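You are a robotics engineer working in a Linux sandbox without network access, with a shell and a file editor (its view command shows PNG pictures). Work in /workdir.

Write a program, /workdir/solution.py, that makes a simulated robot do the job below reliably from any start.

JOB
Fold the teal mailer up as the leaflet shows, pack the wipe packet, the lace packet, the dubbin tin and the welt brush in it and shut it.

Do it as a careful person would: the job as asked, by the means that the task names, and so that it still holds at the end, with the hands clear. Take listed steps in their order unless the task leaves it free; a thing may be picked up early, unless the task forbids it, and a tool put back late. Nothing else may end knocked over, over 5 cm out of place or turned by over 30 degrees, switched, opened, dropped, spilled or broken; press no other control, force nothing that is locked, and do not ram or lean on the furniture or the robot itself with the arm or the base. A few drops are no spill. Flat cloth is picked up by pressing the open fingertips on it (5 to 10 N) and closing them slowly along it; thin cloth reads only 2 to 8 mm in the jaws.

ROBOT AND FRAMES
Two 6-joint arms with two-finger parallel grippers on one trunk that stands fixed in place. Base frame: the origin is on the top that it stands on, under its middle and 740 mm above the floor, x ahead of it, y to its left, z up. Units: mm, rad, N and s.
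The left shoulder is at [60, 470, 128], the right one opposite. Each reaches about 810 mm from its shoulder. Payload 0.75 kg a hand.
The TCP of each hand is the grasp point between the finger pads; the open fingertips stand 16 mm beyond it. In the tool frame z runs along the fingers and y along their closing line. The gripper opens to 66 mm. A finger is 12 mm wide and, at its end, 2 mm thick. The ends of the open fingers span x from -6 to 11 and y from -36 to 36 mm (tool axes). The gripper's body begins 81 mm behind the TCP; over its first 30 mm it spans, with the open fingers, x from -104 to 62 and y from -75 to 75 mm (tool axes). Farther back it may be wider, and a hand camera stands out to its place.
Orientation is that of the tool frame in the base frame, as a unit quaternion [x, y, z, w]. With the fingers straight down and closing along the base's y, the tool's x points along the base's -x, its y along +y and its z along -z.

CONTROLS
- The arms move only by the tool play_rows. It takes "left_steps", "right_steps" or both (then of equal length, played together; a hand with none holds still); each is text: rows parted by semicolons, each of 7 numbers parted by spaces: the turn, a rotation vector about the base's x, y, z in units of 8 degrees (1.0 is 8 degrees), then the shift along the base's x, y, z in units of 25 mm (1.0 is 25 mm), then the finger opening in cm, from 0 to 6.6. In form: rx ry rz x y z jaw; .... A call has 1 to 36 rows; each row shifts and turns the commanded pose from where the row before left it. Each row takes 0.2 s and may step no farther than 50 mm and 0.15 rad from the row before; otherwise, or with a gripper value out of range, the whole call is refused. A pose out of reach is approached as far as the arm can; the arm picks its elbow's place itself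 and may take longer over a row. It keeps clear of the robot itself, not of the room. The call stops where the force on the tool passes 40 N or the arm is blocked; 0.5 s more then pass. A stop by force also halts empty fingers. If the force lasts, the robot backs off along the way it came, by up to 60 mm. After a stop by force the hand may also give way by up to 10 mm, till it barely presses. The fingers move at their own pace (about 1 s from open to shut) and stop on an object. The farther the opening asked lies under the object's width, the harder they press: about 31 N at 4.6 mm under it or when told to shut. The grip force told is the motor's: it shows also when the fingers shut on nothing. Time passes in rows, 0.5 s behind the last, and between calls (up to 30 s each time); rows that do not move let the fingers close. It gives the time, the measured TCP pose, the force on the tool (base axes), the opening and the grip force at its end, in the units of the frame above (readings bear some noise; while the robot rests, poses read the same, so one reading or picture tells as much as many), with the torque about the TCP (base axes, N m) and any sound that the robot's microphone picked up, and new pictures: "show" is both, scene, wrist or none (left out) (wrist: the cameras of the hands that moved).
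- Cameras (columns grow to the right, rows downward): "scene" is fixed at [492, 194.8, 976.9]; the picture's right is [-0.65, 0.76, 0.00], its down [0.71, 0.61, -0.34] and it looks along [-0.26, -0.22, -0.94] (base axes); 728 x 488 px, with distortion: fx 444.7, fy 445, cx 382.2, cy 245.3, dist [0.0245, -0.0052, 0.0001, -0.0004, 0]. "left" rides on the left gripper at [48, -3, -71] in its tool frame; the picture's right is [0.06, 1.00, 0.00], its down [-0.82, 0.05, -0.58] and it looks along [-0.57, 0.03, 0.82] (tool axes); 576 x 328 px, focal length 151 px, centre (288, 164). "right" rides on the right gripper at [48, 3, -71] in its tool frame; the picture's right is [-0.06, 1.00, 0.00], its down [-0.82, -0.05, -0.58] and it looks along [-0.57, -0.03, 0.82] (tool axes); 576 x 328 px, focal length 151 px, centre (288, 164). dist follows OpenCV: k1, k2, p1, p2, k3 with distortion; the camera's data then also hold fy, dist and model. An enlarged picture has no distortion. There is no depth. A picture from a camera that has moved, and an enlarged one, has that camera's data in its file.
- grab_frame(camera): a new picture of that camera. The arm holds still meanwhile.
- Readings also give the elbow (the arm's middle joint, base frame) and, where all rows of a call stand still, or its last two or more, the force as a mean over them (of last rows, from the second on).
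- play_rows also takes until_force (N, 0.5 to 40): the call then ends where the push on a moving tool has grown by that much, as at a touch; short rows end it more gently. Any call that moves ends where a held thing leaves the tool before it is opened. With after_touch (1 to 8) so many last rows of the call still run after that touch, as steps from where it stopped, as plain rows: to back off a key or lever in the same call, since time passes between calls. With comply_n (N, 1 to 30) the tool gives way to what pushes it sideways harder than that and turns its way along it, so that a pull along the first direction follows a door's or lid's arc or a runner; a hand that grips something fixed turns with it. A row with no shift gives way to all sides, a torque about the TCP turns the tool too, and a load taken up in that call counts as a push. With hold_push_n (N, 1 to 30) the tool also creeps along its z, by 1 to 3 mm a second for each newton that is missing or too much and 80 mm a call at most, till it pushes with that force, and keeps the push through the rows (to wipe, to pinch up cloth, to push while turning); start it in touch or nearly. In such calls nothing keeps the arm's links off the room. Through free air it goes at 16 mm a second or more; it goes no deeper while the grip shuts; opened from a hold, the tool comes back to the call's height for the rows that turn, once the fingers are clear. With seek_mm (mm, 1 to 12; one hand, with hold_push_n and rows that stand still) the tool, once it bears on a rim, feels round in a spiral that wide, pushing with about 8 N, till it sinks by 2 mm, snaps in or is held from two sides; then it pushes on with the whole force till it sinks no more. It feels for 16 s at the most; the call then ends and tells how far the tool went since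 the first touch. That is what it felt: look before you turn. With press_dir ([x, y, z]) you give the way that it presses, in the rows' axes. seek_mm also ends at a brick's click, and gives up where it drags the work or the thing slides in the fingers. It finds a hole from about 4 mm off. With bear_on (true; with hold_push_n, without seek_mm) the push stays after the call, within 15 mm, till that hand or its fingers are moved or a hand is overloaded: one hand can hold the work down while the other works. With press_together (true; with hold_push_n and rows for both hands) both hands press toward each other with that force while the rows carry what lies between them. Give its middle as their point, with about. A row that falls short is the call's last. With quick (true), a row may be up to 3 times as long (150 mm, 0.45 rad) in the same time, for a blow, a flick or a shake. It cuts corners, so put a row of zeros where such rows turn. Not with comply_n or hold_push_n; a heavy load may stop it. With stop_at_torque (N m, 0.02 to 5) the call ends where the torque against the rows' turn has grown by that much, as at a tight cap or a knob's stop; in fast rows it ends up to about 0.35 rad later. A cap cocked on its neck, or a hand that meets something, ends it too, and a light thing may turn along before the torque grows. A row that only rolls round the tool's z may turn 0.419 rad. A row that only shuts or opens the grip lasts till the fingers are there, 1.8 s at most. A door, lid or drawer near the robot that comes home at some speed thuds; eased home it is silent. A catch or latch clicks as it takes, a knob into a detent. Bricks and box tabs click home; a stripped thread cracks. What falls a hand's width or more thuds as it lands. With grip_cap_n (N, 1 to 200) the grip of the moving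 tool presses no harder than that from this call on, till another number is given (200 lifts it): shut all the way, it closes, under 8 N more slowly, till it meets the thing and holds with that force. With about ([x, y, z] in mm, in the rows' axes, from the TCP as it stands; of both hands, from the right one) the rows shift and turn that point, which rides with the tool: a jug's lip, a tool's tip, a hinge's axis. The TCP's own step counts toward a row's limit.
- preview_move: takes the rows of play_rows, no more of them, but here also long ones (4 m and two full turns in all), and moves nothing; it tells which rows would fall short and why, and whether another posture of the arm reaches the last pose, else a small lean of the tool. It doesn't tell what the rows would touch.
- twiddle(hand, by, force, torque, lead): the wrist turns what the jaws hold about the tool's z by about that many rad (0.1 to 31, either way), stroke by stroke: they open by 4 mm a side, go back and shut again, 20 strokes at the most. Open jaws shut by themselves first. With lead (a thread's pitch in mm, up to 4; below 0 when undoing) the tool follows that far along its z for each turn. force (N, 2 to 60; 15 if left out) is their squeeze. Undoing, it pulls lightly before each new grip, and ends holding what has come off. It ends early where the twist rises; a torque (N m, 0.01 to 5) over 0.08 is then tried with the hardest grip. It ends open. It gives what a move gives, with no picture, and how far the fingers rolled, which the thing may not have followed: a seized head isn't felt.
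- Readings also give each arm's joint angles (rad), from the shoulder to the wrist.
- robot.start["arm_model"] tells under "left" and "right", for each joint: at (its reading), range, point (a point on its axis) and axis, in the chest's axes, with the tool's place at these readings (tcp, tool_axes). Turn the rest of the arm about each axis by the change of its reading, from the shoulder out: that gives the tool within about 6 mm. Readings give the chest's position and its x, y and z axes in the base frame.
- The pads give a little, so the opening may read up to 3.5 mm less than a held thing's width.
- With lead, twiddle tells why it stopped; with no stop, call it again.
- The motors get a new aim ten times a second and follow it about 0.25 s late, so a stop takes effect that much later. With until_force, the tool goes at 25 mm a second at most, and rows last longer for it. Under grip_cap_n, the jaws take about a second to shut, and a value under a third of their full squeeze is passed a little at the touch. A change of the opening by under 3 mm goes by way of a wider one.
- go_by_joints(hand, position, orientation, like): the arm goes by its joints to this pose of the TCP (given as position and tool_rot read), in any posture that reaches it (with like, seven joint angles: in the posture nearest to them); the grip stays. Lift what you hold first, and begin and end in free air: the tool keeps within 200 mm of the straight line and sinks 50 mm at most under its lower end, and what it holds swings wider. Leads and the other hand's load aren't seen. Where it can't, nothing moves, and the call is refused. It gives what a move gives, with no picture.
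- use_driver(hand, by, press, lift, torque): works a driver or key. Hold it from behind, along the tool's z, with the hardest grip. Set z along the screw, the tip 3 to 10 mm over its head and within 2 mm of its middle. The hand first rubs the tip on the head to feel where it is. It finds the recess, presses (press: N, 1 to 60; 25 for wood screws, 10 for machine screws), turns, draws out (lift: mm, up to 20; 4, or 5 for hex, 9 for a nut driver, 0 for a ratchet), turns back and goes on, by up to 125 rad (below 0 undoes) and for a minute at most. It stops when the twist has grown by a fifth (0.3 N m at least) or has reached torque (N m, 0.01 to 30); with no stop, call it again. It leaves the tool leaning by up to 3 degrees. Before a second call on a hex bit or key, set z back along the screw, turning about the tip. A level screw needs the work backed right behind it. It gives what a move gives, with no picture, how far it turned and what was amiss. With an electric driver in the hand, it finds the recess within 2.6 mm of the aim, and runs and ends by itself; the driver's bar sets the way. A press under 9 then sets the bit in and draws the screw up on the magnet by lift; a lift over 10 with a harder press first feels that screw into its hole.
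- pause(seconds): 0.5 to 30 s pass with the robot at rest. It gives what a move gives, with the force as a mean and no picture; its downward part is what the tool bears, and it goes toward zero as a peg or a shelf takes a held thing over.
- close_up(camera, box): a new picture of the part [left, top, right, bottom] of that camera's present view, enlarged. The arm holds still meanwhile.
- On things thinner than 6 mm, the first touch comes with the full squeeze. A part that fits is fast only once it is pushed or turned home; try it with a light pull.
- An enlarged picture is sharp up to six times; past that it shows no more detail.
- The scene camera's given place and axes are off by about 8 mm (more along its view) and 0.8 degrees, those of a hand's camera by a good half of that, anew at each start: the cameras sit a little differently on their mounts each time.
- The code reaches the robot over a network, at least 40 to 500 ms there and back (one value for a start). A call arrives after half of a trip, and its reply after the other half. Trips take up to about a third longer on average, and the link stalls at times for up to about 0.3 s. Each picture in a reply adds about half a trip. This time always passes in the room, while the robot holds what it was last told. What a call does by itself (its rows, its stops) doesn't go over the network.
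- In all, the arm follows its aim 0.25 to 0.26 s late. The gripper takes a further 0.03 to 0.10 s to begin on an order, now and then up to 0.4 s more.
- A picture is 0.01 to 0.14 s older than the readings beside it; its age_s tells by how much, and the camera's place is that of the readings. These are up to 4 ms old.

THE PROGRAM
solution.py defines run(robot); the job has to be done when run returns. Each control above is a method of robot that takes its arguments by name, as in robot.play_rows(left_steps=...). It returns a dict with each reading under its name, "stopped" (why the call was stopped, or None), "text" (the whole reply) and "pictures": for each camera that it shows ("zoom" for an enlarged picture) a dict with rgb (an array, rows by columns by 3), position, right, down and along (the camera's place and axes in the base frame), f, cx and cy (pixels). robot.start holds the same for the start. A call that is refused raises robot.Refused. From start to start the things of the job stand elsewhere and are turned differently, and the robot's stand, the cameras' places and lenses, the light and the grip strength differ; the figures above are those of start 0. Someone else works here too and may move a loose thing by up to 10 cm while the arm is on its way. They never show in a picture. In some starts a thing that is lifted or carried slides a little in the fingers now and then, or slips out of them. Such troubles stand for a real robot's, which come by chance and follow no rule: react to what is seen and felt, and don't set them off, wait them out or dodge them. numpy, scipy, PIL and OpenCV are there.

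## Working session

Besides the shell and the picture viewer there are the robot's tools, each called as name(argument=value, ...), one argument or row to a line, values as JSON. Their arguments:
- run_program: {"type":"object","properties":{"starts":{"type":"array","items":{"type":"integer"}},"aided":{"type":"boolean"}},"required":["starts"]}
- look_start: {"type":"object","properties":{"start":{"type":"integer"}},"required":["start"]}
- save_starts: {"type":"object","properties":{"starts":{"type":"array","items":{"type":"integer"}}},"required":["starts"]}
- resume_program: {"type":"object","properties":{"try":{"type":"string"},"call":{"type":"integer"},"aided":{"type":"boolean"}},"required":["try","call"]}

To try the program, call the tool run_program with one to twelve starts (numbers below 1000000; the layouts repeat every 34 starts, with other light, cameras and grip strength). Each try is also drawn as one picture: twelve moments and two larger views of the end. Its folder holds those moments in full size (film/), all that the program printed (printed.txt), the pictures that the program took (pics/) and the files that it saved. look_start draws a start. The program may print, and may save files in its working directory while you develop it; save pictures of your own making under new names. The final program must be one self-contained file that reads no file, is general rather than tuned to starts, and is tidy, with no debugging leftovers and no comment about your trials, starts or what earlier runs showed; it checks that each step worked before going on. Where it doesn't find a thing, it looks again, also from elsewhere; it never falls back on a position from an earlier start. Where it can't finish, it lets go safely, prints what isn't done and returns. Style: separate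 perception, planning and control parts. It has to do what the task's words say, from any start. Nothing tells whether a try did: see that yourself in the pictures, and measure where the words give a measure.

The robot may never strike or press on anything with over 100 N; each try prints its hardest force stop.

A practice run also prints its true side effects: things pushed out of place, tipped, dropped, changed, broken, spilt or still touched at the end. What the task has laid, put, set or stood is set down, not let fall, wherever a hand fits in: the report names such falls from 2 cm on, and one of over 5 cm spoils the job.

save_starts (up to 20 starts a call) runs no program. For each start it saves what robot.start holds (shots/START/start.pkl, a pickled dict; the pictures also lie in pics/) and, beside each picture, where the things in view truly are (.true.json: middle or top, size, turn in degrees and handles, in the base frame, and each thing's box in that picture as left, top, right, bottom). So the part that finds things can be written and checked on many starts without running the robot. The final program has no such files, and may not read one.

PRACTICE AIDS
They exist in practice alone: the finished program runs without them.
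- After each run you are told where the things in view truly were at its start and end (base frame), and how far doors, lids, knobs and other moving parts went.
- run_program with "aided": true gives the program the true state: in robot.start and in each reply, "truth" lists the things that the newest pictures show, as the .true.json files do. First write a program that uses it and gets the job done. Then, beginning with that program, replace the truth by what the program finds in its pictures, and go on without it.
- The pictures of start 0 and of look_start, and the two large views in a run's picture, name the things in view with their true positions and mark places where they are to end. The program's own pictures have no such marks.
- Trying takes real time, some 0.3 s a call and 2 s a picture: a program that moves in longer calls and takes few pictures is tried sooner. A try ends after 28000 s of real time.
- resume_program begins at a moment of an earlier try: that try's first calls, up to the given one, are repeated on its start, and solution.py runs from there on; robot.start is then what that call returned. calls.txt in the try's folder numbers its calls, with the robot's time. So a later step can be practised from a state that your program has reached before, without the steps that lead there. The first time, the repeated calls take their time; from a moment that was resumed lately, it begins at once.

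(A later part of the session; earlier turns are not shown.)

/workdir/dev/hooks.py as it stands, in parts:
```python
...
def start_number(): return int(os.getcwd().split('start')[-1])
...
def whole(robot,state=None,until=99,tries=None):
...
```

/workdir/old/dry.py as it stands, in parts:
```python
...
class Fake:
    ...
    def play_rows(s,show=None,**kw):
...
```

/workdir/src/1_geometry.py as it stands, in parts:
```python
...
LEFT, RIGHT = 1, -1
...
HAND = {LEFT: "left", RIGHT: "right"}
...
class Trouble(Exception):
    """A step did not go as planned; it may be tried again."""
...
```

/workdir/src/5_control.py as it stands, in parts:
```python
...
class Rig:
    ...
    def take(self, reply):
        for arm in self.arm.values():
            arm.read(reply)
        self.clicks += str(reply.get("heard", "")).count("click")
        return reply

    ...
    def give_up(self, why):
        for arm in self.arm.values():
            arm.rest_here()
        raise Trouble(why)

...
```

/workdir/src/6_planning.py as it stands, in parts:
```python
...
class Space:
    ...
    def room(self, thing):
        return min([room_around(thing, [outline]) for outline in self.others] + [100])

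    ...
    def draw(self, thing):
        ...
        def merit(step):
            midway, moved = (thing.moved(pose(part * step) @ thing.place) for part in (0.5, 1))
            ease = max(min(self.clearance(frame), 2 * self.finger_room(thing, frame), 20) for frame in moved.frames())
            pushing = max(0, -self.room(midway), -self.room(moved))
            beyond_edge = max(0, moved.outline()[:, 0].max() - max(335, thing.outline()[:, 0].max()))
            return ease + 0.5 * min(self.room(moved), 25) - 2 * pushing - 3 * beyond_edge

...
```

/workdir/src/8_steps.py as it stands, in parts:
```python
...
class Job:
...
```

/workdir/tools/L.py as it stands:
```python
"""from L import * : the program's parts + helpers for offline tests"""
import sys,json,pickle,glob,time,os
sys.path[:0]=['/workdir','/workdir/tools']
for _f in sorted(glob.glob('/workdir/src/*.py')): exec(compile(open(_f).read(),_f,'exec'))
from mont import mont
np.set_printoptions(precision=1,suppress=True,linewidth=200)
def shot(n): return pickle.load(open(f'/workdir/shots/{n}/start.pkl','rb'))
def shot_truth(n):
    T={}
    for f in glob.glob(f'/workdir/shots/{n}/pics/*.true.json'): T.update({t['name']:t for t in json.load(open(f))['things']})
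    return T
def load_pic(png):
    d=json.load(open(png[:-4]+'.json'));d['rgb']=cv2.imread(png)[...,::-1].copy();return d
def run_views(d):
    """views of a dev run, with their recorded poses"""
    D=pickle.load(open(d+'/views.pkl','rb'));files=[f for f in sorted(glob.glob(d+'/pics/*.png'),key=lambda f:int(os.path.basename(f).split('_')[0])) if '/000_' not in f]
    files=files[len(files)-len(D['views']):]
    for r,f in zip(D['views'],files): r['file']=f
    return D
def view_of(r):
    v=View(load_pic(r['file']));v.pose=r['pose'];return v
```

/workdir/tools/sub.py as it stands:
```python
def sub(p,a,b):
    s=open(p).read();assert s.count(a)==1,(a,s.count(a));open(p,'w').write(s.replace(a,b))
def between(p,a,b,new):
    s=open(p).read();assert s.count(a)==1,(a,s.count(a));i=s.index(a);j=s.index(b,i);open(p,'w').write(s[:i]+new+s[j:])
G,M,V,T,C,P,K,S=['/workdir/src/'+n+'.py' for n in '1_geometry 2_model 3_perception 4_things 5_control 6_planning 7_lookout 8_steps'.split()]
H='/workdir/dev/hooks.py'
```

```bash
cd /workdir && cat > tools/ed1.py <<'EOF'
from sub import *
sub(P,'return ease + 0.5 * min(self.room(moved), 25)','return ease + 0.2 * min(self.room(moved), 25)')
sub(P,'pushing = max(0, -self.room(midway), -self.room(moved))','pushing = max(0, -self.room(midway), 5 - self.room(moved))')
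EOF
cd tools && python3 ed1.py && (python3 t_plan.py 1 12 > /tmp/p1.txt & python3 t_plan.py 2 12 > /tmp/p2.txt; wait); grep -hE "^(6|31|14|0) " /tmp/p1.txt /tmp/p2.txt; grep -hE "FAIL|Counter" /tmp/p1.txt /tmp/p2.txt | cut -c1-400
cd .. && cat > dev/e.py <<'EOF'
FAULT={4104:(RIGHT,'stop'),4105:(LEFT,'stop'),4106:(RIGHT,'after')}
_squeeze=Job.squeeze_side;_seat=Job.seat_tabs;fired=[]
def fault(side,when):
    if not fired and FAULT.get(start_number())==(side,when): fired.append(1);return True
def test_squeeze(self,side):
    if fault(side,'before'): raise Trouble('test fault')
    _squeeze(self,side)
    if fault(side,'stop'):
        r=self.rig.take(self.rig.robot.play_rows(**{HAND[side]+'_steps':';'.join(['0 0 0 0 0 -0.08 0']*6)},until_force=3,show='none'))
        self.rig.give_up('test fault '+str(r['stopped']))
def test_seat(self,side):
    _seat(self,side)
    if fault(side,'after'): raise Trouble('test fault')
Job.squeeze_side=test_squeeze;Job.seat_tabs=test_seat
@dev
def run(robot): whole(robot)
EOF
./mk; python3 -c "print([n%34 for n in (4104,4105,4106,4113,4094,4086)])"
```

```text
0 ['park lace [280.7 321.6] 0', 'draw wipe [65.8 23.9] -> [223.9 392.7] -142 room 28', 'draw wipe [42.3 15.4] -> [261.9 406.8] -140 room 24', 'draw welt [65.8 23.9] -> [ 193.6 -278.2] -66 room 100']
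6 ['park dubb [  78.3 -281.7] 45', 'draw wipe [-42.3  15.4] -> [ 60.  305.2] -103 room 96']
14 ['park lace [181.6 321.8] 0', 'draw wipe [34.5 28.9] -> [ 97.7 303.5] -85 room 23']
31 ['park dubb [ 239.2 -338.1] 0', 'draw wipe [ 35.  -60.6] -> [226.3 330.9] -115 room 9', 'draw welt [12.2 68.9] -> [ 131.6 -282. ] 157 room 100']
0 ['park lace [280.4 319. ] 0', 'draw wipe [65.8 23.9] -> [230.5 397.7] -141 room 31', 'draw welt [65.8 23.9] -> [ 190.9 -279.7] -67 room 100']
6 ['park dubb [  75.8 -282. ] 45', 'draw wipe [-42.3  15.4] -> [ 58.9 304.6] -101 room 98']
14 ['park lace [179.1 318.9] 0', 'draw wipe [34.5 28.9] -> [ 94.9 303.2] -87 room 23']
31 ['park dubb [ 242.5 -340.9] 0', 'draw wipe [ 35.  -60.6] -> [223.8 341.3] -131 room 8', 'draw welt [12.2 68.9] -> [ 133.3 -280.8] 149 room 100']
FAIL 15 the dubbin tin is out of reach ['shove dubb [ 194.4 -510. ] -57'] [('dubb', 194.0, -510.0, -57), ('welt', 21.0, -265.0, -33)]
Counter({'draws0': 1925, 'ok': 407, 'draws1': 318, 'draws2': 21, 'draws3': 17, 'fail': 1})
FAIL 12 the lace packet is out of reach ['draw wipe [45.  0.] -> [237.5 357.9] -101 room 96', 'shove lace [ 54.5 188.2] -8'] [('lace', 54.0, 188.0, -8), ('dubb', 356.0, -284.0, -79), ('welt', 214.0, -352.0, -110)]
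FAIL 23 the lace packet is out of reach ['park lace [222.6 417.5] 0', 'park welt [ 283.3 -319.5] 0', 'draw wipe [45.  0.] -> [206.4 325.5] 29 room 34', 'shove lace [192.5 504.2] -18'] [('lace', 192.0, 504.0, -18), ('dubb', 171.0, -372.0, -29), ('welt', 283.0, -319.0, 0)]
Counter({'draws0': 1942, 'ok': 406, 'draws1': 300, 'draws2': 22, 'draws3': 16, 'fail': 2})
[24, 25, 26, 33, 14, 6]
```

run_program(
  starts=[4104,4105,4106,4107,4108,4109,4110,4111,4112,4113,4094,4086],
  aided=true,
)

```text
start 4104: the program ran to its end; ended at 668 s after 454 calls; force stops 0; side effects: none; picture: runs/084_start4104/film.png
truly, at the start (base frame, mm): teal mailer middle [212.0, -32.0, 2.0], turned 88.0 degrees; wipe packet middle [305.0, 320.0, 9.0], turned -63.0 degrees; teal mailer inside top [208.0, -32.0, 3.0], turned 88.0 degrees; lace packet middle [97.0, 212.0, 9.0], turned -145.0 degrees; dubbin tin middle [69.0, -231.0, 9.0], turned -113.0 degrees; welt brush middle [211.0, -414.0, 10.0], turned 82.0 degrees; teal mailer right front ear middle [305.0, 85.0, 2.0], turned to -0.0 degrees (shut 90.0, open 0.0); teal mailer front wall middle [301.0, -36.0, 2.0], turned to 0.0 degrees (shut 90.0, open 0.0); teal mailer left front ear middle [295.0, -157.0, 2.0], turned to -0.0 degrees (shut 90.0, open 0.0); teal mailer right outer wall middle [218.0, 97.0, 2.0], turned to -0.0 degrees (shut 90.0, open 0.0); teal mailer right wall top middle [219.0, 130.0, 2.0], turned to 0.0 degrees (shut 90.0, open 0.0); teal mailer right inner wall middle [220.0, 164.0, 2.0], turned to 0.0 degrees (shut 90.0, open 0.0); teal mailer left inner wall middle [204.0, -228.0, 2.0], turned to 0.0 degrees (shut 90.0, open 0.0); teal mailer left wall top middle [205.0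, -195.0, 2.0], turned to 0.0 degrees (shut 90.0, open 0.0); teal mailer left outer wall middle [207.0, -161.0, 2.0], turned to -0.0 degrees (shut 90.0, open 0.0); teal mailer right back ear middle [129.0, 92.0, 2.0], turned to 0.0 degrees (shut 90.0, open 0.0)
truly, at the end (base frame, mm): teal mailer middle [262.0, -223.0, 2.0], turned 77.0 degrees; wipe packet middle [305.0, 320.0, 9.0], turned -63.0 degrees; teal mailer inside top [258.0, -222.0, 3.0], turned 77.0 degrees; lace packet middle [96.0, 299.0, 9.0], turned 136.0 degrees; dubbin tin middle [77.0, -283.0, 9.0], turned -128.0 degrees; welt brush middle [211.0, -414.0, 10.0], turned 82.0 degrees; teal mailer tuck flap middle [182.0, -204.0, 203.0], turned to -0.7 degrees (shut 90.0, open 0.0); teal mailer lid middle [191.0, -206.0, 119.0], turned to 0.1 degrees (shut 90.0, open 0.0); teal mailer left lid wing middle [166.0, -312.0, 120.0], turned to 0.9 degrees (shut 90.0, open 0.0); teal mailer left inner wall middle [237.0, -327.0, 64.0], turned to 65.2 degrees (shut 90.0, open 0.0); teal mailer front wall middle [322.0, -237.0, 32.0], turned to 85.2 degrees (shut 90.0, open 0.0); teal mailer right wall top middle [284.0, -130.0, 63.0], turned to 80.2 degrees (shut 90.0, open 0.0); teal mailer left wall top middle [230.0, -356.0, 52.0], turned to 48.2 degrees (shut 90.0, open 0.0); teal mailer right lid wing middle [217.0, -99.0, 120.0], turned to 0.2 degrees (shut 90.0, open 0.0); teal mailer left back ear middle [204.0, -308.0, 34.0], turned to 86.8 degrees (shut 90.0, open 0.0); teal mailer back wall middle [201.0, -208.0, 32.0], turned to 83.4 degrees (shut 90.0, open 0.0)
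truly, parts that move: teal mailer right front ear turns from 90 (shut) to 0 (open) degrees: -0 at the start, -75.9 to 132.2 on the way, 89.5 at the end; teal mailer front wall turns from 90 (shut) to 0 (open) degrees: 0 at the start, 0 to 160.7 on the way, 85.2 at the end; teal mailer left front ear turns from 90 (shut) to 0 (open) degrees: -0 at the start, -75.9 to 139.8 on the way, 89.3 at the end; teal mailer right outer wall turns from 90 (shut) to 0 (open) degrees: -0 at the start, -0.2 to 90.3 on the way, 89.6 at the end; teal mailer right wall top turns from 90 (shut) to 0 (open) degrees: 0 at the start, 0 to 96.4 on the way, 80.2 at the end; teal mailer right inner wall turns from 90 (shut) to 0 (open) degrees: 0 at the start, 0 to 108.8 on the way, 99 at the end; teal mailer left inner wall turns from 90 (shut) to 0 (open) degrees: 0 at the start, 0 to 111.3 on the way, 65.2 at the end; teal mailer left wall top turns from 90 (shut) to 0 (open) degrees: 0 at the start, 0 to 87.1 on the way, 48.2 at the end

start 4105: the program ran to its end; ended at 1043 s after 642 calls; force stops 0; side effects: none; picture: runs/084_start4105/film.png
truly, at the start (base frame, mm): teal mailer middle [159.0, 7.0, 2.0], turned 85.0 degrees; wipe packet middle [18.0, 321.0, 9.0], turned 59.0 degrees; teal mailer inside top [155.0, 8.0, 3.0], turned 85.0 degrees; lace packet middle [296.0, 229.0, 9.0], turned 95.0 degrees; dubbin tin middle [111.0, -315.0, 9.0], turned 145.0 degrees; welt brush middle [277.0, -338.0, 10.0], turned 0.0 degrees; teal mailer right front ear middle [256.0, 121.0, 2.0], turned to -0.0 degrees (shut 90.0, open 0.0); teal mailer front wall middle [247.0, 0.0, 2.0], turned to 0.0 degrees (shut 90.0, open 0.0); teal mailer left front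 ear middle [237.0, -120.0, 2.0], turned to -0.0 degrees (shut 90.0, open 0.0); teal mailer right outer wall middle [169.0, 136.0, 2.0], turned to -0.0 degrees (shut 90.0, open 0.0); teal mailer right wall top middle [172.0, 170.0, 2.0], turned to 0.0 degrees (shut 90.0, open 0.0); teal mailer right inner wall middle [175.0, 203.0, 2.0], turned to 0.0 degrees (shut 90.0, open 0.0); teal mailer left inner wall middle [143.0, -188.0, 2.0], turned to 0.0 degrees (shut 90.0, open 0.0); teal mailer left wall top middle [145.0, -155.0, 2.0], turned to 0.0 degrees (shut 90.0, open 0.0); teal mailer left outer wall middle [148.0, -121.0, 2.0], turned to -0.0 degrees (shut 90.0, open 0.0); teal mailer right back ear middle [81.0, 135.0, 2.0], turned to 0.0 degrees (shut 90.0, open 0.0)
truly, at the end (base frame, mm): teal mailer middle [169.0, 2.0, 2.0], turned 82.0 degrees; teal mailer inside top [165.0, 2.0, 3.0], turned 82.0 degrees; lace packet middle [171.0, 32.0, 12.0], turned 171.0 degrees; welt brush middle [169.0, 32.0, 30.0], turned -8.0 degrees; teal mailer right wall top middle [183.0, 96.0, 63.0], turned to 88.3 degrees (shut 90.0, open 0.0); teal mailer left wall top middle [155.0, -93.0, 63.0], turned to 88.3 degrees (shut 90.0, open 0.0); teal mailer left front ear middle [189.0, -98.0, 32.0], turned to 89.5 degrees (shut 90.0, open 0.0); teal mailer right outer wall middle [183.0, 99.0, 32.0], turned to 89.5 degrees (shut 90.0, open 0.0); teal mailer left outer wall middle [154.0, -96.0, 32.0], turned to 89.5 degrees (shut 90.0, open 0.0); teal mailer right back ear middle [147.0, 101.0, 33.0], turned to 89.5 degrees (shut 90.0, open 0.0); teal mailer right inner wall middle [182.0, 92.0, 33.0], turned to 91.0 degrees (shut 90.0, open 0.0); teal mailer right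 front ear middle [217.0, 90.0, 32.0], turned to 89.5 degrees (shut 90.0, open 0.0); teal mailer left lid wing middle [149.0, -84.0, 40.0], turned to 88.9 degrees (shut 90.0, open 0.0); teal mailer left inner wall middle [155.0, -89.0, 33.0], turned to 91.0 degrees (shut 90.0, open 0.0); teal mailer left back ear middle [119.0, -87.0, 33.0], turned to 89.5 degrees (shut 90.0, open 0.0); teal mailer lid middle [161.0, 3.0, 62.0], turned to 95.8 degrees (shut 90.0, open 0.0)
truly, parts that move: teal mailer right front ear turns from 90 (shut) to 0 (open) degrees: -0 at the start, -77.7 to 140.8 on the way, 89.5 at the end; teal mailer front wall turns from 90 (shut) to 0 (open) degrees: 0 at the start, 0 to 161.2 on the way, 86 at the end; teal mailer left front ear turns from 90 (shut) to 0 (open) degrees: -0 at the start, -77.7 to 140.3 on the way, 89.5 at the end; teal mailer right outer wall turns from 90 (shut) to 0 (open) degrees: -0 at the start, -0 to 90.1 on the way, 89.5 at the end; teal mailer right wall top turns from 90 (shut) to 0 (open) degrees: 0 at the start, 0 to 97.6 on the way, 88.3 at the end; teal mailer right inner wall turns from 90 (shut) to 0 (open) degrees: 0 at the start, 0 to 110 on the way, 91 at the end; teal mailer left inner wall turns from 90 (shut) to 0 (open) degrees: 0 at the start, 0 to 110.9 on the way, 91 at the end; teal mailer left wall top turns from 90 (shut) to 0 (open) degrees: 0 at the start, 0 to 88.7 on the way, 88.3 at the end

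start 4106: the program ran to its end; ended at 988 s after 726 calls; force stops 0; side effects: none; picture: runs/084_start4106/film.png
truly, at the start (base frame, mm): teal mailer middle [244.0, -28.0, 2.0], turned 88.0 degrees; wipe packet middle [195.0, 263.0, 9.0], turned -106.0 degrees; teal mailer inside top [240.0, -28.0, 3.0], turned 88.0 degrees; lace packet middle [53.0, 199.0, 9.0], turned 2.0 degrees; dubbin tin middle [236.0, -406.0, 9.0], turned -63.0 degrees; welt brush middle [-9.0, -321.0, 10.0], turned 140.0 degrees; teal mailer right front ear middle [337.0, 89.0, 2.0], turned to -0.0 degrees (shut 90.0, open 0.0); teal mailer front wall middle [333.0, -32.0, 2.0], turned to 0.0 degrees (shut 90.0, open 0.0); teal mailer right outer wall middle [250.0, 100.0, 2.0], turned to -0.0 degrees (shut 90.0, open 0.0); teal mailer right wall top middle [251.0, 134.0, 2.0], turned to 0.0 degrees (shut 90.0, open 0.0); teal mailer right inner wall middle [252.0, 168.0, 2.0], turned to 0.0 degrees (shut 90.0, open 0.0); teal mailer right back ear middle [161.0, 96.0, 2.0], turned to 0.0 degrees (shut 90.0, open 0.0); teal mailer back wall middle [154.0, -25.0, 2.0], turned to -0.0 degrees (shut 90.0, open 0.0); teal mailer left front ear middle [327.0, -153.0, 2.0], turned to -0.0 degrees (shut 90.0, open 0.0); teal mailer left wall top middle [237.0, -191.0, 2.0], turned to 0.0 degrees (shut 90.0, open 0.0); teal mailer left inner wall middle [236.0, -224.0, 2.0], turned to 0.0 degrees (shut 90.0, open 0.0)
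truly, at the end (base frame, mm): teal mailer middle [182.0, -1.0, 2.0], turned 87.0 degrees; teal mailer left wall top middle [177.0, -96.0, 63.0], turned to 88.5 degrees (shut 90.0, open 0.0); teal mailer right wall top middle [187.0, 94.0, 63.0], turned to 89.1 degrees (shut 90.0, open 0.0); teal mailer left front ear middle [212.0, -98.0, 33.0], turned to 89.5 degrees (shut 90.0, open 0.0); teal mailer left outer wall middle [176.0, -99.0, 32.0], turned to 89.5 degrees (shut 90.0, open 0.0); teal mailer right outer wall middle [188.0, 97.0, 32.0], turned to 89.5 degrees (shut 90.0, open 0.0); teal mailer right front ear middle [223.0, 92.0, 33.0], turned to 89.5 degrees (shut 90.0, open 0.0); teal mailer left inner wall middle [177.0, -92.0, 33.0], turned to 90.8 degrees (shut 90.0, open 0.0); teal mailer left lid wing middle [170.0, -88.0, 38.0], turned to 89.0 degrees (shut 90.0, open 0.0); teal mailer right inner wall middle [187.0, 90.0, 33.0], turned to 90.3 degrees (shut 90.0, open 0.0); teal mailer right back ear middle [152.0, 96.0, 33.0], turned to 89.5 degrees (shut 90.0, open 0.0); teal mailer left back ear middle [141.0, -94.0, 33.0], turned to 89.5 degrees (shut 90.0, open 0.0); teal mailer lid middle [174.0, -1.0, 61.0], turned to 97.2 degrees (shut 90.0, open 0.0); teal mailer tuck flap middle [235.0, -4.0, 32.0], turned to 81.3 degrees (shut 90.0, open 0.0); teal mailer front wall middle [244.0, -5.0, 32.0], turned to 84.7 degrees (shut 90.0, open 0.0); teal mailer back wall middle [120.0, 3.0, 32.0], turned to 84.3 degrees (shut 90.0, open 0.0)
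truly, parts that move: teal mailer right front ear turns from 90 (shut) to 0 (open) degrees: -0 at the start, -75.5 to 132.4 on the way, 89.5 at the end; teal mailer front wall turns from 90 (shut) to 0 (open) degrees: 0 at the start, 0 to 160.6 on the way, 84.7 at the end; teal mailer right outer wall turns from 90 (shut) to 0 (open) degrees: -0 at the start, -0 to 90 on the way, 89.5 at the end; teal mailer right wall top turns from 90 (shut) to 0 (open) degrees: 0 at the start, 0 to 96.7 on the way, 89.1 at the end; teal mailer right inner wall turns from 90 (shut) to 0 (open) degrees: 0 at the start, 0 to 106.6 on the way, 90.3 at the end; teal mailer right back ear turns from 90 (shut) to 0 (open) degrees: 0 at the start, 0 to 89.6 on the way, 89.5 at the end; teal mailer back wall turns from 90 (shut) to 0 (open) degrees: -0 at the start, -1.2 to 90.3 on the way, 84.3 at the end; teal mailer left front ear turns from 90 (shut) to 0 (open) degrees: -0 at the start, -75.5 to 127.1 on the way, 89.5 at the end

start 4107: the program ran to its end; ended at 840 s after 648 calls; force stops 0; side effects: none; picture: runs/084_start4107/film.png
truly, at the start (base frame, mm): teal mailer middle [235.0, -16.0, 2.0], turned 92.0 degrees; wipe packet middle [16.0, 195.0, 9.0], turned 32.0 degrees; teal mailer inside top [231.0, -16.0, 3.0], turned 92.0 degrees; lace packet middle [303.0, 377.0, 9.0], turned 155.0 degrees; dubbin tin middle [138.0, -261.0, 9.0], turned -69.0 degrees; welt brush middle [333.0, -252.0, 10.0], turned -2.0 degrees; teal mailer right front ear middle [319.0, 108.0, 2.0], turned to -0.0 degrees (shut 90.0, open 0.0); teal mailer left front ear middle [327.0, -134.0, 2.0], turned to -0.0 degrees (shut 90.0, open 0.0); teal mailer left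 outer wall middle [239.0, -145.0, 2.0], turned to -0.0 degrees (shut 90.0, open 0.0); teal mailer right inner wall middle [228.0, 180.0, 2.0], turned to 0.0 degrees (shut 90.0, open 0.0); teal mailer left wall top middle [240.0, -179.0, 2.0], turned to 0.0 degrees (shut 90.0, open 0.0); teal mailer right wall top middle [229.0, 147.0, 2.0], turned to 0.0 degrees (shut 90.0, open 0.0); teal mailer left inner wall middle [242.0, -212.0, 2.0], turned to 0.0 degrees (shut 90.0, open 0.0); teal mailer right outer wall middle [230.0, 113.0, 2.0], turned to -0.0 degrees (shut 90.0, open 0.0); teal mailer front wall middle [324.0, -13.0, 2.0], turned to 0.0 degrees (shut 90.0, open 0.0); teal mailer left back ear middle [151.0, -140.0, 2.0], turned to 0.0 degrees (shut 90.0, open 0.0)
truly, at the end (base frame, mm): teal mailer middle [175.0, 2.0, 2.0], turned 85.0 degrees; teal mailer inside top [171.0, 2.0, 3.0], turned 85.0 degrees; lace packet middle [173.0, 33.0, 12.0], turned 175.0 degrees; welt brush middle [173.0, 30.0, 30.0], turned -5.0 degrees; teal mailer right wall top middle [183.0, 97.0, 63.0], turned to 88.0 degrees (shut 90.0, open 0.0); teal mailer left wall top middle [166.0, -93.0, 63.0], turned to 87.9 degrees (shut 90.0, open 0.0); teal mailer left front ear middle [202.0, -96.0, 33.0], turned to 89.5 degrees (shut 90.0, open 0.0); teal mailer right outer wall middle [184.0, 100.0, 32.0], turned to 89.5 degrees (shut 90.0, open 0.0); teal mailer right lid wing middle [177.0, 90.0, 41.0], turned to 88.9 degrees (shut 90.0, open 0.0); teal mailer left outer wall middle [166.0, -96.0, 32.0], turned to 89.5 degrees (shut 90.0, open 0.0); teal mailer right front ear middle [219.0, 94.0, 33.0], turned to 89.5 degrees (shut 90.0, open 0.0); teal mailer right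 inner wall middle [183.0, 93.0, 33.0], turned to 91.3 degrees (shut 90.0, open 0.0); teal mailer left lid wing middle [161.0, -85.0, 41.0], turned to 88.9 degrees (shut 90.0, open 0.0); teal mailer right back ear middle [148.0, 100.0, 33.0], turned to 89.5 degrees (shut 90.0, open 0.0); teal mailer left inner wall middle [166.0, -89.0, 33.0], turned to 91.4 degrees (shut 90.0, open 0.0); teal mailer left back ear middle [130.0, -89.0, 33.0], turned to 89.5 degrees (shut 90.0, open 0.0)
truly, parts that move: teal mailer right front ear turns from 90 (shut) to 0 (open) degrees: -0 at the start, -73.4 to 128.6 on the way, 89.5 at the end; teal mailer left front ear turns from 90 (shut) to 0 (open) degrees: -0 at the start, -73.4 to 139.8 on the way, 89.5 at the end; teal mailer left outer wall turns from 90 (shut) to 0 (open) degrees: -0 at the start, -0 to 90 on the way, 89.5 at the end; teal mailer right inner wall turns from 90 (shut) to 0 (open) degrees: 0 at the start, 0 to 108.7 on the way, 91.3 at the end; teal mailer left wall top turns from 90 (shut) to 0 (open) degrees: 0 at the start, 0 to 88 on the way, 87.9 at the end; teal mailer right wall top turns from 90 (shut) to 0 (open) degrees: 0 at the start, 0 to 88.2 on the way, 88 at the end; teal mailer left inner wall turns from 90 (shut) to 0 (open) degrees: 0 at the start, 0 to 110.7 on the way, 91.4 at the end; teal mailer right outer wall turns from 90 (shut) to 0 (open) degrees: -0 at the start, -0 to 89.9 on the way, 89.5 at the end

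start 4108: the program ran to its end; ended at 891 s after 503 calls; force stops 0; side effects: none; picture: runs/084_start4108/film.png
truly, at the start (base frame, mm): teal mailer middle [308.0, 58.0, 2.0], turned 75.0 degrees; wipe packet middle [78.0, 319.0, 9.0], turned 136.0 degrees; teal mailer inside top [304.0, 59.0, 3.0], turned 75.0 degrees; lace packet middle [198.0, 358.0, 9.0], turned 178.0 degrees; dubbin tin middle [146.0, -250.0, 9.0], turned 22.0 degrees; welt brush middle [398.0, -198.0, 10.0], turned 121.0 degrees; teal mailer right wall top middle [349.0, 215.0, 2.0], turned to 0.0 degrees (shut 90.0, open 0.0); teal mailer right inner wall middle [358.0, 247.0, 2.0], turned to 0.0 degrees (shut 90.0, open 0.0); teal mailer right outer wall middle [341.0, 182.0, 2.0], turned to -0.0 degrees (shut 90.0, open 0.0); teal mailer right front ear middle [424.0, 153.0, 2.0], turned to -0.0 degrees (shut 90.0, open 0.0); teal mailer right back ear middle [253.0, 197.0, 2.0], turned to 0.0 degrees (shut 90.0, open 0.0); teal mailer left outer wall middle [276.0, -67.0, 2.0], turned to -0.0 degrees (shut 90.0, open 0.0); teal mailer left wall top middle [268.0, -100.0, 2.0], turned to 0.0 degrees (shut 90.0, open 0.0); teal mailer left front ear middle [363.0, -82.0, 2.0], turned to -0.0 degrees (shut 90.0, open 0.0); teal mailer left back ear middle [193.0, -38.0, 2.0], turned to 0.0 degrees (shut 90.0, open 0.0); teal mailer left inner wall middle [259.0, -132.0, 2.0], turned to 0.0 degrees (shut 90.0, open 0.0)
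truly, at the end (base frame, mm): teal mailer middle [173.0, 0.0, 2.0], turned 90.0 degrees; wipe packet middle [-5.0, 371.0, 9.0], turned 123.0 degrees; teal mailer inside top [169.0, 1.0, 3.0], turned 90.0 degrees; lace packet middle [198.0, 358.0, 9.0], turned 178.0 degrees; dubbin tin middle [122.0, -279.0, 9.0], turned 22.0 degrees; welt brush middle [302.0, -320.0, 10.0], turned -180.0 degrees; teal mailer right lid wing middle [102.0, 110.0, 120.0], turned to 0.4 degrees (shut 90.0, open 0.0); teal mailer left lid wing middle [101.0, -109.0, 120.0], turned to 0.9 degrees (shut 90.0, open 0.0); teal mailer right wall top middle [174.0, 96.0, 63.0], turned to 81.0 degrees (shut 90.0, open 0.0); teal mailer left wall top middle [173.0, -95.0, 63.0], turned to 79.7 degrees (shut 90.0, open 0.0); teal mailer right outer wall middle [174.0, 99.0, 32.0], turned to 89.6 degrees (shut 90.0, open 0.0); teal mailer right front ear middle [209.0, 95.0, 33.0], turned to 89.5 degrees (shut 90.0, open 0.0); teal mailer left outer wall middle [173.0, -98.0, 32.0], turned to 89.6 degrees (shut 90.0, open 0.0); teal mailer left front ear middle [208.0, -95.0, 33.0], turned to 89.5 degrees (shut 90.0, open 0.0); teal mailer right inner wall middle [174.0, 92.0, 34.0], turned to 98.2 degrees (shut 90.0, open 0.0); teal mailer left inner wall middle [173.0, -91.0, 34.0], turned to 99.5 degrees (shut 90.0, open 0.0)
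truly, parts that move: teal mailer right wall top turns from 90 (shut) to 0 (open) degrees: 0 at the start, 0 to 97.2 on the way, 81 at the end; teal mailer right inner wall turns from 90 (shut) to 0 (open) degrees: 0 at the start, 0 to 110.3 on the way, 98.2 at the end; teal mailer right outer wall turns from 90 (shut) to 0 (open) degrees: -0 at the start, -0.1 to 90.3 on the way, 89.6 at the end; teal mailer right front ear turns from 90 (shut) to 0 (open) degrees: -0 at the start, -76.2 to 141.1 on the way, 89.5 at the end; teal mailer right back ear turns from 90 (shut) to 0 (open) degrees: 0 at the start, 0 to 90.1 on the way, 89.5 at the end; teal mailer left outer wall turns from 90 (shut) to 0 (open) degrees: -0 at the start, -0 to 90.1 on the way, 89.6 at the end; teal mailer left wall top turns from 90 (shut) to 0 (open) degrees: 0 at the start, 0 to 89.2 on the way, 79.7 at the end; teal mailer left front ear turns from 90 (shut) to 0 (open) degrees: -0 at the start, -76.2 to 128.6 on the way, 89.5 at the end

start 4109: the program ran to its end; ended at 1073 s after 636 calls; force stops 0; side effects: none; picture: runs/084_start4109/film.png
truly, at the start (base frame, mm): teal mailer middle [244.0, -17.0, 2.0], turned 98.0 degrees; wipe packet middle [169.0, 271.0, 9.0], turned 157.0 degrees; teal mailer inside top [240.0, -17.0, 3.0], turned 98.0 degrees; lace packet middle [349.0, 339.0, 9.0], turned 77.0 degrees; dubbin tin middle [360.0, -384.0, 9.0], turned 70.0 degrees; welt brush middle [239.0, -318.0, 10.0], turned -63.0 degrees; teal mailer right front ear middle [315.0, 115.0, 2.0], turned to -0.0 degrees (shut 90.0, open 0.0); teal mailer left front ear middle [348.0, -125.0, 2.0], turned to -0.0 degrees (shut 90.0, open 0.0); teal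 mailer front wall middle [333.0, -5.0, 2.0], turned to 0.0 degrees (shut 90.0, open 0.0); teal mailer left inner wall middle [271.0, -211.0, 2.0], turned to 0.0 degrees (shut 90.0, open 0.0); teal mailer left wall top middle [266.0, -178.0, 2.0], turned to 0.0 degrees (shut 90.0, open 0.0); teal mailer right outer wall middle [227.0, 111.0, 2.0], turned to -0.0 degrees (shut 90.0, open 0.0); teal mailer left outer wall middle [262.0, -144.0, 2.0], turned to -0.0 degrees (shut 90.0, open 0.0); teal mailer right wall top middle [222.0, 145.0, 2.0], turned to 0.0 degrees (shut 90.0, open 0.0); teal mailer right inner wall middle [218.0, 178.0, 2.0], turned to 0.0 degrees (shut 90.0, open 0.0); teal mailer right back ear middle [141.0, 91.0, 2.0], turned to 0.0 degrees (shut 90.0, open 0.0)
truly, at the end (base frame, mm): teal mailer middle [163.0, -4.0, 2.0], turned 85.0 degrees; wipe packet middle [153.0, -35.0, 12.0], turned 175.0 degrees; lace packet middle [158.0, 25.0, 12.0], turned -5.0 degrees; teal mailer left wall top middle [155.0, -99.0, 63.0], turned to 88.7 degrees (shut 90.0, open 0.0); teal mailer right wall top middle [172.0, 91.0, 63.0], turned to 88.9 degrees (shut 90.0, open 0.0); teal mailer left front ear middle [190.0, -102.0, 33.0], turned to 89.5 degrees (shut 90.0, open 0.0); teal mailer left outer wall middle [154.0, -102.0, 32.0], turned to 89.5 degrees (shut 90.0, open 0.0); teal mailer left lid wing middle [149.0, -91.0, 40.0], turned to 88.9 degrees (shut 90.0, open 0.0); teal mailer right outer wall middle [172.0, 94.0, 32.0], turned to 89.5 degrees (shut 90.0, open 0.0); teal mailer left inner wall middle [155.0, -95.0, 33.0], turned to 90.7 degrees (shut 90.0, open 0.0); teal mailer right lid wing middle [165.0, 83.0, 40.0], turned to 88.9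 degrees (shut 90.0, open 0.0); teal mailer right front ear middle [207.0, 87.0, 33.0], turned to 89.5 degrees (shut 90.0, open 0.0); teal mailer right inner wall middle [172.0, 87.0, 33.0], turned to 90.5 degrees (shut 90.0, open 0.0); teal mailer right back ear middle [136.0, 94.0, 33.0], turned to 89.5 degrees (shut 90.0, open 0.0); teal mailer left back ear middle [119.0, -96.0, 33.0], turned to 89.5 degrees (shut 90.0, open 0.0); teal mailer lid middle [156.0, -4.0, 63.0], turned to 95.0 degrees (shut 90.0, open 0.0)
truly, parts that move: teal mailer right front ear turns from 90 (shut) to 0 (open) degrees: -0 at the start, -76.4 to 129.6 on the way, 89.5 at the end; teal mailer left front ear turns from 90 (shut) to 0 (open) degrees: -0 at the start, -76.4 to 141.7 on the way, 89.5 at the end; teal mailer front wall turns from 90 (shut) to 0 (open) degrees: 0 at the start, 0 to 160.8 on the way, 85.8 at the end; teal mailer left inner wall turns from 90 (shut) to 0 (open) degrees: 0 at the start, 0 to 111.1 on the way, 90.7 at the end; teal mailer left wall top turns from 90 (shut) to 0 (open) degrees: 0 at the start, 0 to 88.9 on the way, 88.7 at the end; teal mailer right outer wall turns from 90 (shut) to 0 (open) degrees: -0 at the start, -0 to 90.4 on the way, 89.5 at the end; teal mailer left outer wall turns from 90 (shut) to 0 (open) degrees: -0 at the start, -0 to 90.3 on the way, 89.5 at the end; teal mailer right wall top turns from 90 (shut) to 0 (open) degrees: 0 at the start, 0 to 97.4 on the way, 88.9 at the end

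start 4110: the program ran to its end; ended at 907 s after 624 calls; force stops 0; side effects: none; picture: runs/084_start4110/film.png
truly, at the start (base frame, mm): teal mailer middle [271.0, -25.0, 2.0], turned 67.0 degrees; wipe packet middle [193.0, 244.0, 9.0], turned -153.0 degrees; teal mailer inside top [267.0, -24.0, 3.0], turned 67.0 degrees; lace packet middle [270.0, 376.0, 9.0], turned -27.0 degrees; dubbin tin middle [49.0, -204.0, 9.0], turned -74.0 degrees; welt brush middle [191.0, -307.0, 10.0], turned -14.0 degrees; teal mailer left front ear middle [305.0, -171.0, 2.0], turned to -0.0 degrees (shut 90.0, open 0.0); teal mailer front wall middle [353.0, -60.0, 2.0], turned to 0.0 degrees (shut 90.0, open 0.0); teal mailer left outer wall middle [220.0, -144.0, 2.0], turned to -0.0 degrees (shut 90.0, open 0.0); teal mailer left wall top middle [207.0, -175.0, 2.0], turned to 0.0 degrees (shut 90.0, open 0.0); teal mailer right wall top middle [334.0, 125.0, 2.0], turned to 0.0 degrees (shut 90.0, open 0.0); teal mailer right inner wall middle [347.0, 155.0, 2.0], turned to 0.0 degrees (shut 90.0, open 0.0); teal mailer right outer wall middle [321.0, 94.0, 2.0], turned to -0.0 degrees (shut 90.0, open 0.0); teal mailer left inner wall middle [194.0, -206.0, 2.0], turned to 0.0 degrees (shut 90.0, open 0.0); teal mailer right back ear middle [237.0, 121.0, 2.0], turned to 0.0 degrees (shut 90.0, open 0.0); teal mailer right front ear middle [399.0, 52.0, 2.0], turned to -0.0 degrees (shut 90.0, open 0.0)
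truly, at the end (base frame, mm): teal mailer middle [178.0, -2.0, 2.0], turned 87.0 degrees; wipe packet middle [173.0, -33.0, 12.0], turned 178.0 degrees; lace packet middle [175.0, 29.0, 12.0], turned -3.0 degrees; teal mailer left wall top middle [173.0, -97.0, 63.0], turned to 88.6 degrees (shut 90.0, open 0.0); teal mailer right wall top middle [183.0, 94.0, 63.0], turned to 89.1 degrees (shut 90.0, open 0.0); teal mailer left front ear middle [208.0, -98.0, 33.0], turned to 89.5 degrees (shut 90.0, open 0.0); teal mailer left outer wall middle [173.0, -100.0, 32.0], turned to 89.5 degrees (shut 90.0, open 0.0); teal mailer right outer wall middle [184.0, 97.0, 32.0], turned to 89.5 degrees (shut 90.0, open 0.0); teal mailer right front ear middle [218.0, 92.0, 33.0], turned to 89.5 degrees (shut 90.0, open 0.0); teal mailer right lid wing middle [176.0, 86.0, 40.0], turned to 88.9 degrees (shut 90.0, open 0.0); teal mailer left lid wing middle [167.0, -88.0, 40.0], turned to 88.9 degrees (shut 90.0, open 0.0); teal mailer left inner wall middle [173.0, -93.0, 33.0], turned to 90.7 degrees (shut 90.0, open 0.0); teal mailer right inner wall middle [183.0, 90.0, 33.0], turned to 90.3 degrees (shut 90.0, open 0.0); teal mailer right back ear middle [148.0, 95.0, 33.0], turned to 89.5 degrees (shut 90.0, open 0.0); teal mailer left back ear middle [137.0, -95.0, 33.0], turned to 89.5 degrees (shut 90.0, open 0.0); teal mailer lid middle [171.0, -1.0, 62.0], turned to 95.9 degrees (shut 90.0, open 0.0)
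truly, parts that move: teal mailer left front ear turns from 90 (shut) to 0 (open) degrees: -0 at the start, -76.9 to 130.1 on the way, 89.5 at the end; teal mailer front wall turns from 90 (shut) to 0 (open) degrees: 0 at the start, 0 to 161 on the way, 85.7 at the end; teal mailer left outer wall turns from 90 (shut) to 0 (open) degrees: -0 at the start, -0 to 90 on the way, 89.5 at the end; teal mailer left wall top turns from 90 (shut) to 0 (open) degrees: 0 at the start, 0 to 89 on the way, 88.6 at the end; teal mailer right wall top turns from 90 (shut) to 0 (open) degrees: 0 at the start, 0 to 97.8 on the way, 89.1 at the end; teal mailer right inner wall turns from 90 (shut) to 0 (open) degrees: 0 at the start, 0 to 107.6 on the way, 90.3 at the end; teal mailer right outer wall turns from 90 (shut) to 0 (open) degrees: -0 at the start, -0 to 89.9 on the way, 89.5 at the end; teal mailer left inner wall turns from 90 (shut) to 0 (open) degrees: 0 at the start, 0 to 110.5 on the way, 90.7 at the end

start 4111: the program ran to its end; ended at 1096 s after 646 calls; force stops 0; side effects: none; picture: runs/084_start4111/film.png
truly, at the start (base frame, mm): teal mailer middle [232.0, 52.0, 2.0], turned 77.0 degrees; wipe packet middle [196.0, 391.0, 9.0], turned -129.0 degrees; teal mailer inside top [228.0, 53.0, 3.0], turned 77.0 degrees; lace packet middle [306.0, 376.0, 9.0], turned 51.0 degrees; dubbin tin middle [240.0, -291.0, 9.0], turned 13.0 degrees; welt brush middle [123.0, -341.0, 10.0], turned 153.0 degrees; teal mailer left front ear middle [290.0, -86.0, 2.0], turned to -0.0 degrees (shut 90.0, open 0.0); teal mailer front wall middle [319.0, 32.0, 2.0], turned to 0.0 degrees (shut 90.0, open 0.0); teal mailer left outer wall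 middle [203.0, -73.0, 2.0], turned to -0.0 degrees (shut 90.0, open 0.0); teal mailer left wall top middle [195.0, -106.0, 2.0], turned to 0.0 degrees (shut 90.0, open 0.0); teal mailer left inner wall middle [187.0, -139.0, 2.0], turned to 0.0 degrees (shut 90.0, open 0.0); teal mailer left back ear middle [119.0, -45.0, 2.0], turned to 0.0 degrees (shut 90.0, open 0.0); teal mailer right wall top middle [269.0, 211.0, 2.0], turned to 0.0 degrees (shut 90.0, open 0.0); teal mailer right inner wall middle [277.0, 243.0, 2.0], turned to 0.0 degrees (shut 90.0, open 0.0); teal mailer right outer wall middle [261.0, 178.0, 2.0], turned to -0.0 degrees (shut 90.0, open 0.0); teal mailer right front ear middle [346.0, 150.0, 2.0], turned to -0.0 degrees (shut 90.0, open 0.0)
truly, at the end (base frame, mm): teal mailer middle [181.0, 1.0, 2.0], turned 85.0 degrees; wipe packet middle [174.0, -29.0, 12.0], turned 175.0 degrees; teal mailer inside top [177.0, 2.0, 3.0], turned 85.0 degrees; lace packet middle [177.0, 30.0, 12.0], turned -5.0 degrees; dubbin tin middle [176.0, -28.0, 29.0], turned -6.0 degrees; teal mailer right wall top middle [190.0, 96.0, 63.0], turned to 88.8 degrees (shut 90.0, open 0.0); teal mailer left wall top middle [173.0, -93.0, 63.0], turned to 88.3 degrees (shut 90.0, open 0.0); teal mailer right outer wall middle [190.0, 100.0, 32.0], turned to 89.5 degrees (shut 90.0, open 0.0); teal mailer left front ear middle [208.0, -96.0, 33.0], turned to 89.5 degrees (shut 90.0, open 0.0); teal mailer left outer wall middle [172.0, -97.0, 32.0], turned to 89.5 degrees (shut 90.0, open 0.0); teal mailer right lid wing middle [182.0, 89.0, 38.0], turned to 89.0 degrees (shut 90.0, open 0.0); teal mailer right back ear middle [154.0, 99.0, 33.0], turned to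 89.5 degrees (shut 90.0, open 0.0); teal mailer right inner wall middle [189.0, 93.0, 33.0], turned to 90.5 degrees (shut 90.0, open 0.0); teal mailer right front ear middle [225.0, 93.0, 33.0], turned to 89.5 degrees (shut 90.0, open 0.0); teal mailer left inner wall middle [173.0, -90.0, 33.0], turned to 91.0 degrees (shut 90.0, open 0.0); teal mailer left lid wing middle [166.0, -85.0, 38.0], turned to 89.0 degrees (shut 90.0, open 0.0)
truly, parts that move: teal mailer left front ear turns from 90 (shut) to 0 (open) degrees: -0 at the start, -76.8 to 129.4 on the way, 89.5 at the end; teal mailer front wall turns from 90 (shut) to 0 (open) degrees: 0 at the start, 0 to 160.9 on the way, 85.7 at the end; teal mailer left outer wall turns from 90 (shut) to 0 (open) degrees: -0 at the start, -0 to 90 on the way, 89.5 at the end; teal mailer left wall top turns from 90 (shut) to 0 (open) degrees: 0 at the start, 0 to 88.8 on the way, 88.3 at the end; teal mailer left inner wall turns from 90 (shut) to 0 (open) degrees: 0 at the start, 0 to 109.9 on the way, 91 at the end; teal mailer left back ear turns from 90 (shut) to 0 (open) degrees: 0 at the start, 0 to 93.2 on the way, 89.5 at the end; teal mailer right wall top turns from 90 (shut) to 0 (open) degrees: 0 at the start, 0 to 98 on the way, 88.8 at the end; teal mailer right inner wall turns from 90 (shut) to 0 (open) degrees: 0 at the start, 0 to 101 on the way, 90.5 at the end

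start 4112: the program ran to its end; ended at 1009 s after 630 calls; force stops 0; side effects: none; picture: runs/084_start4112/film.png
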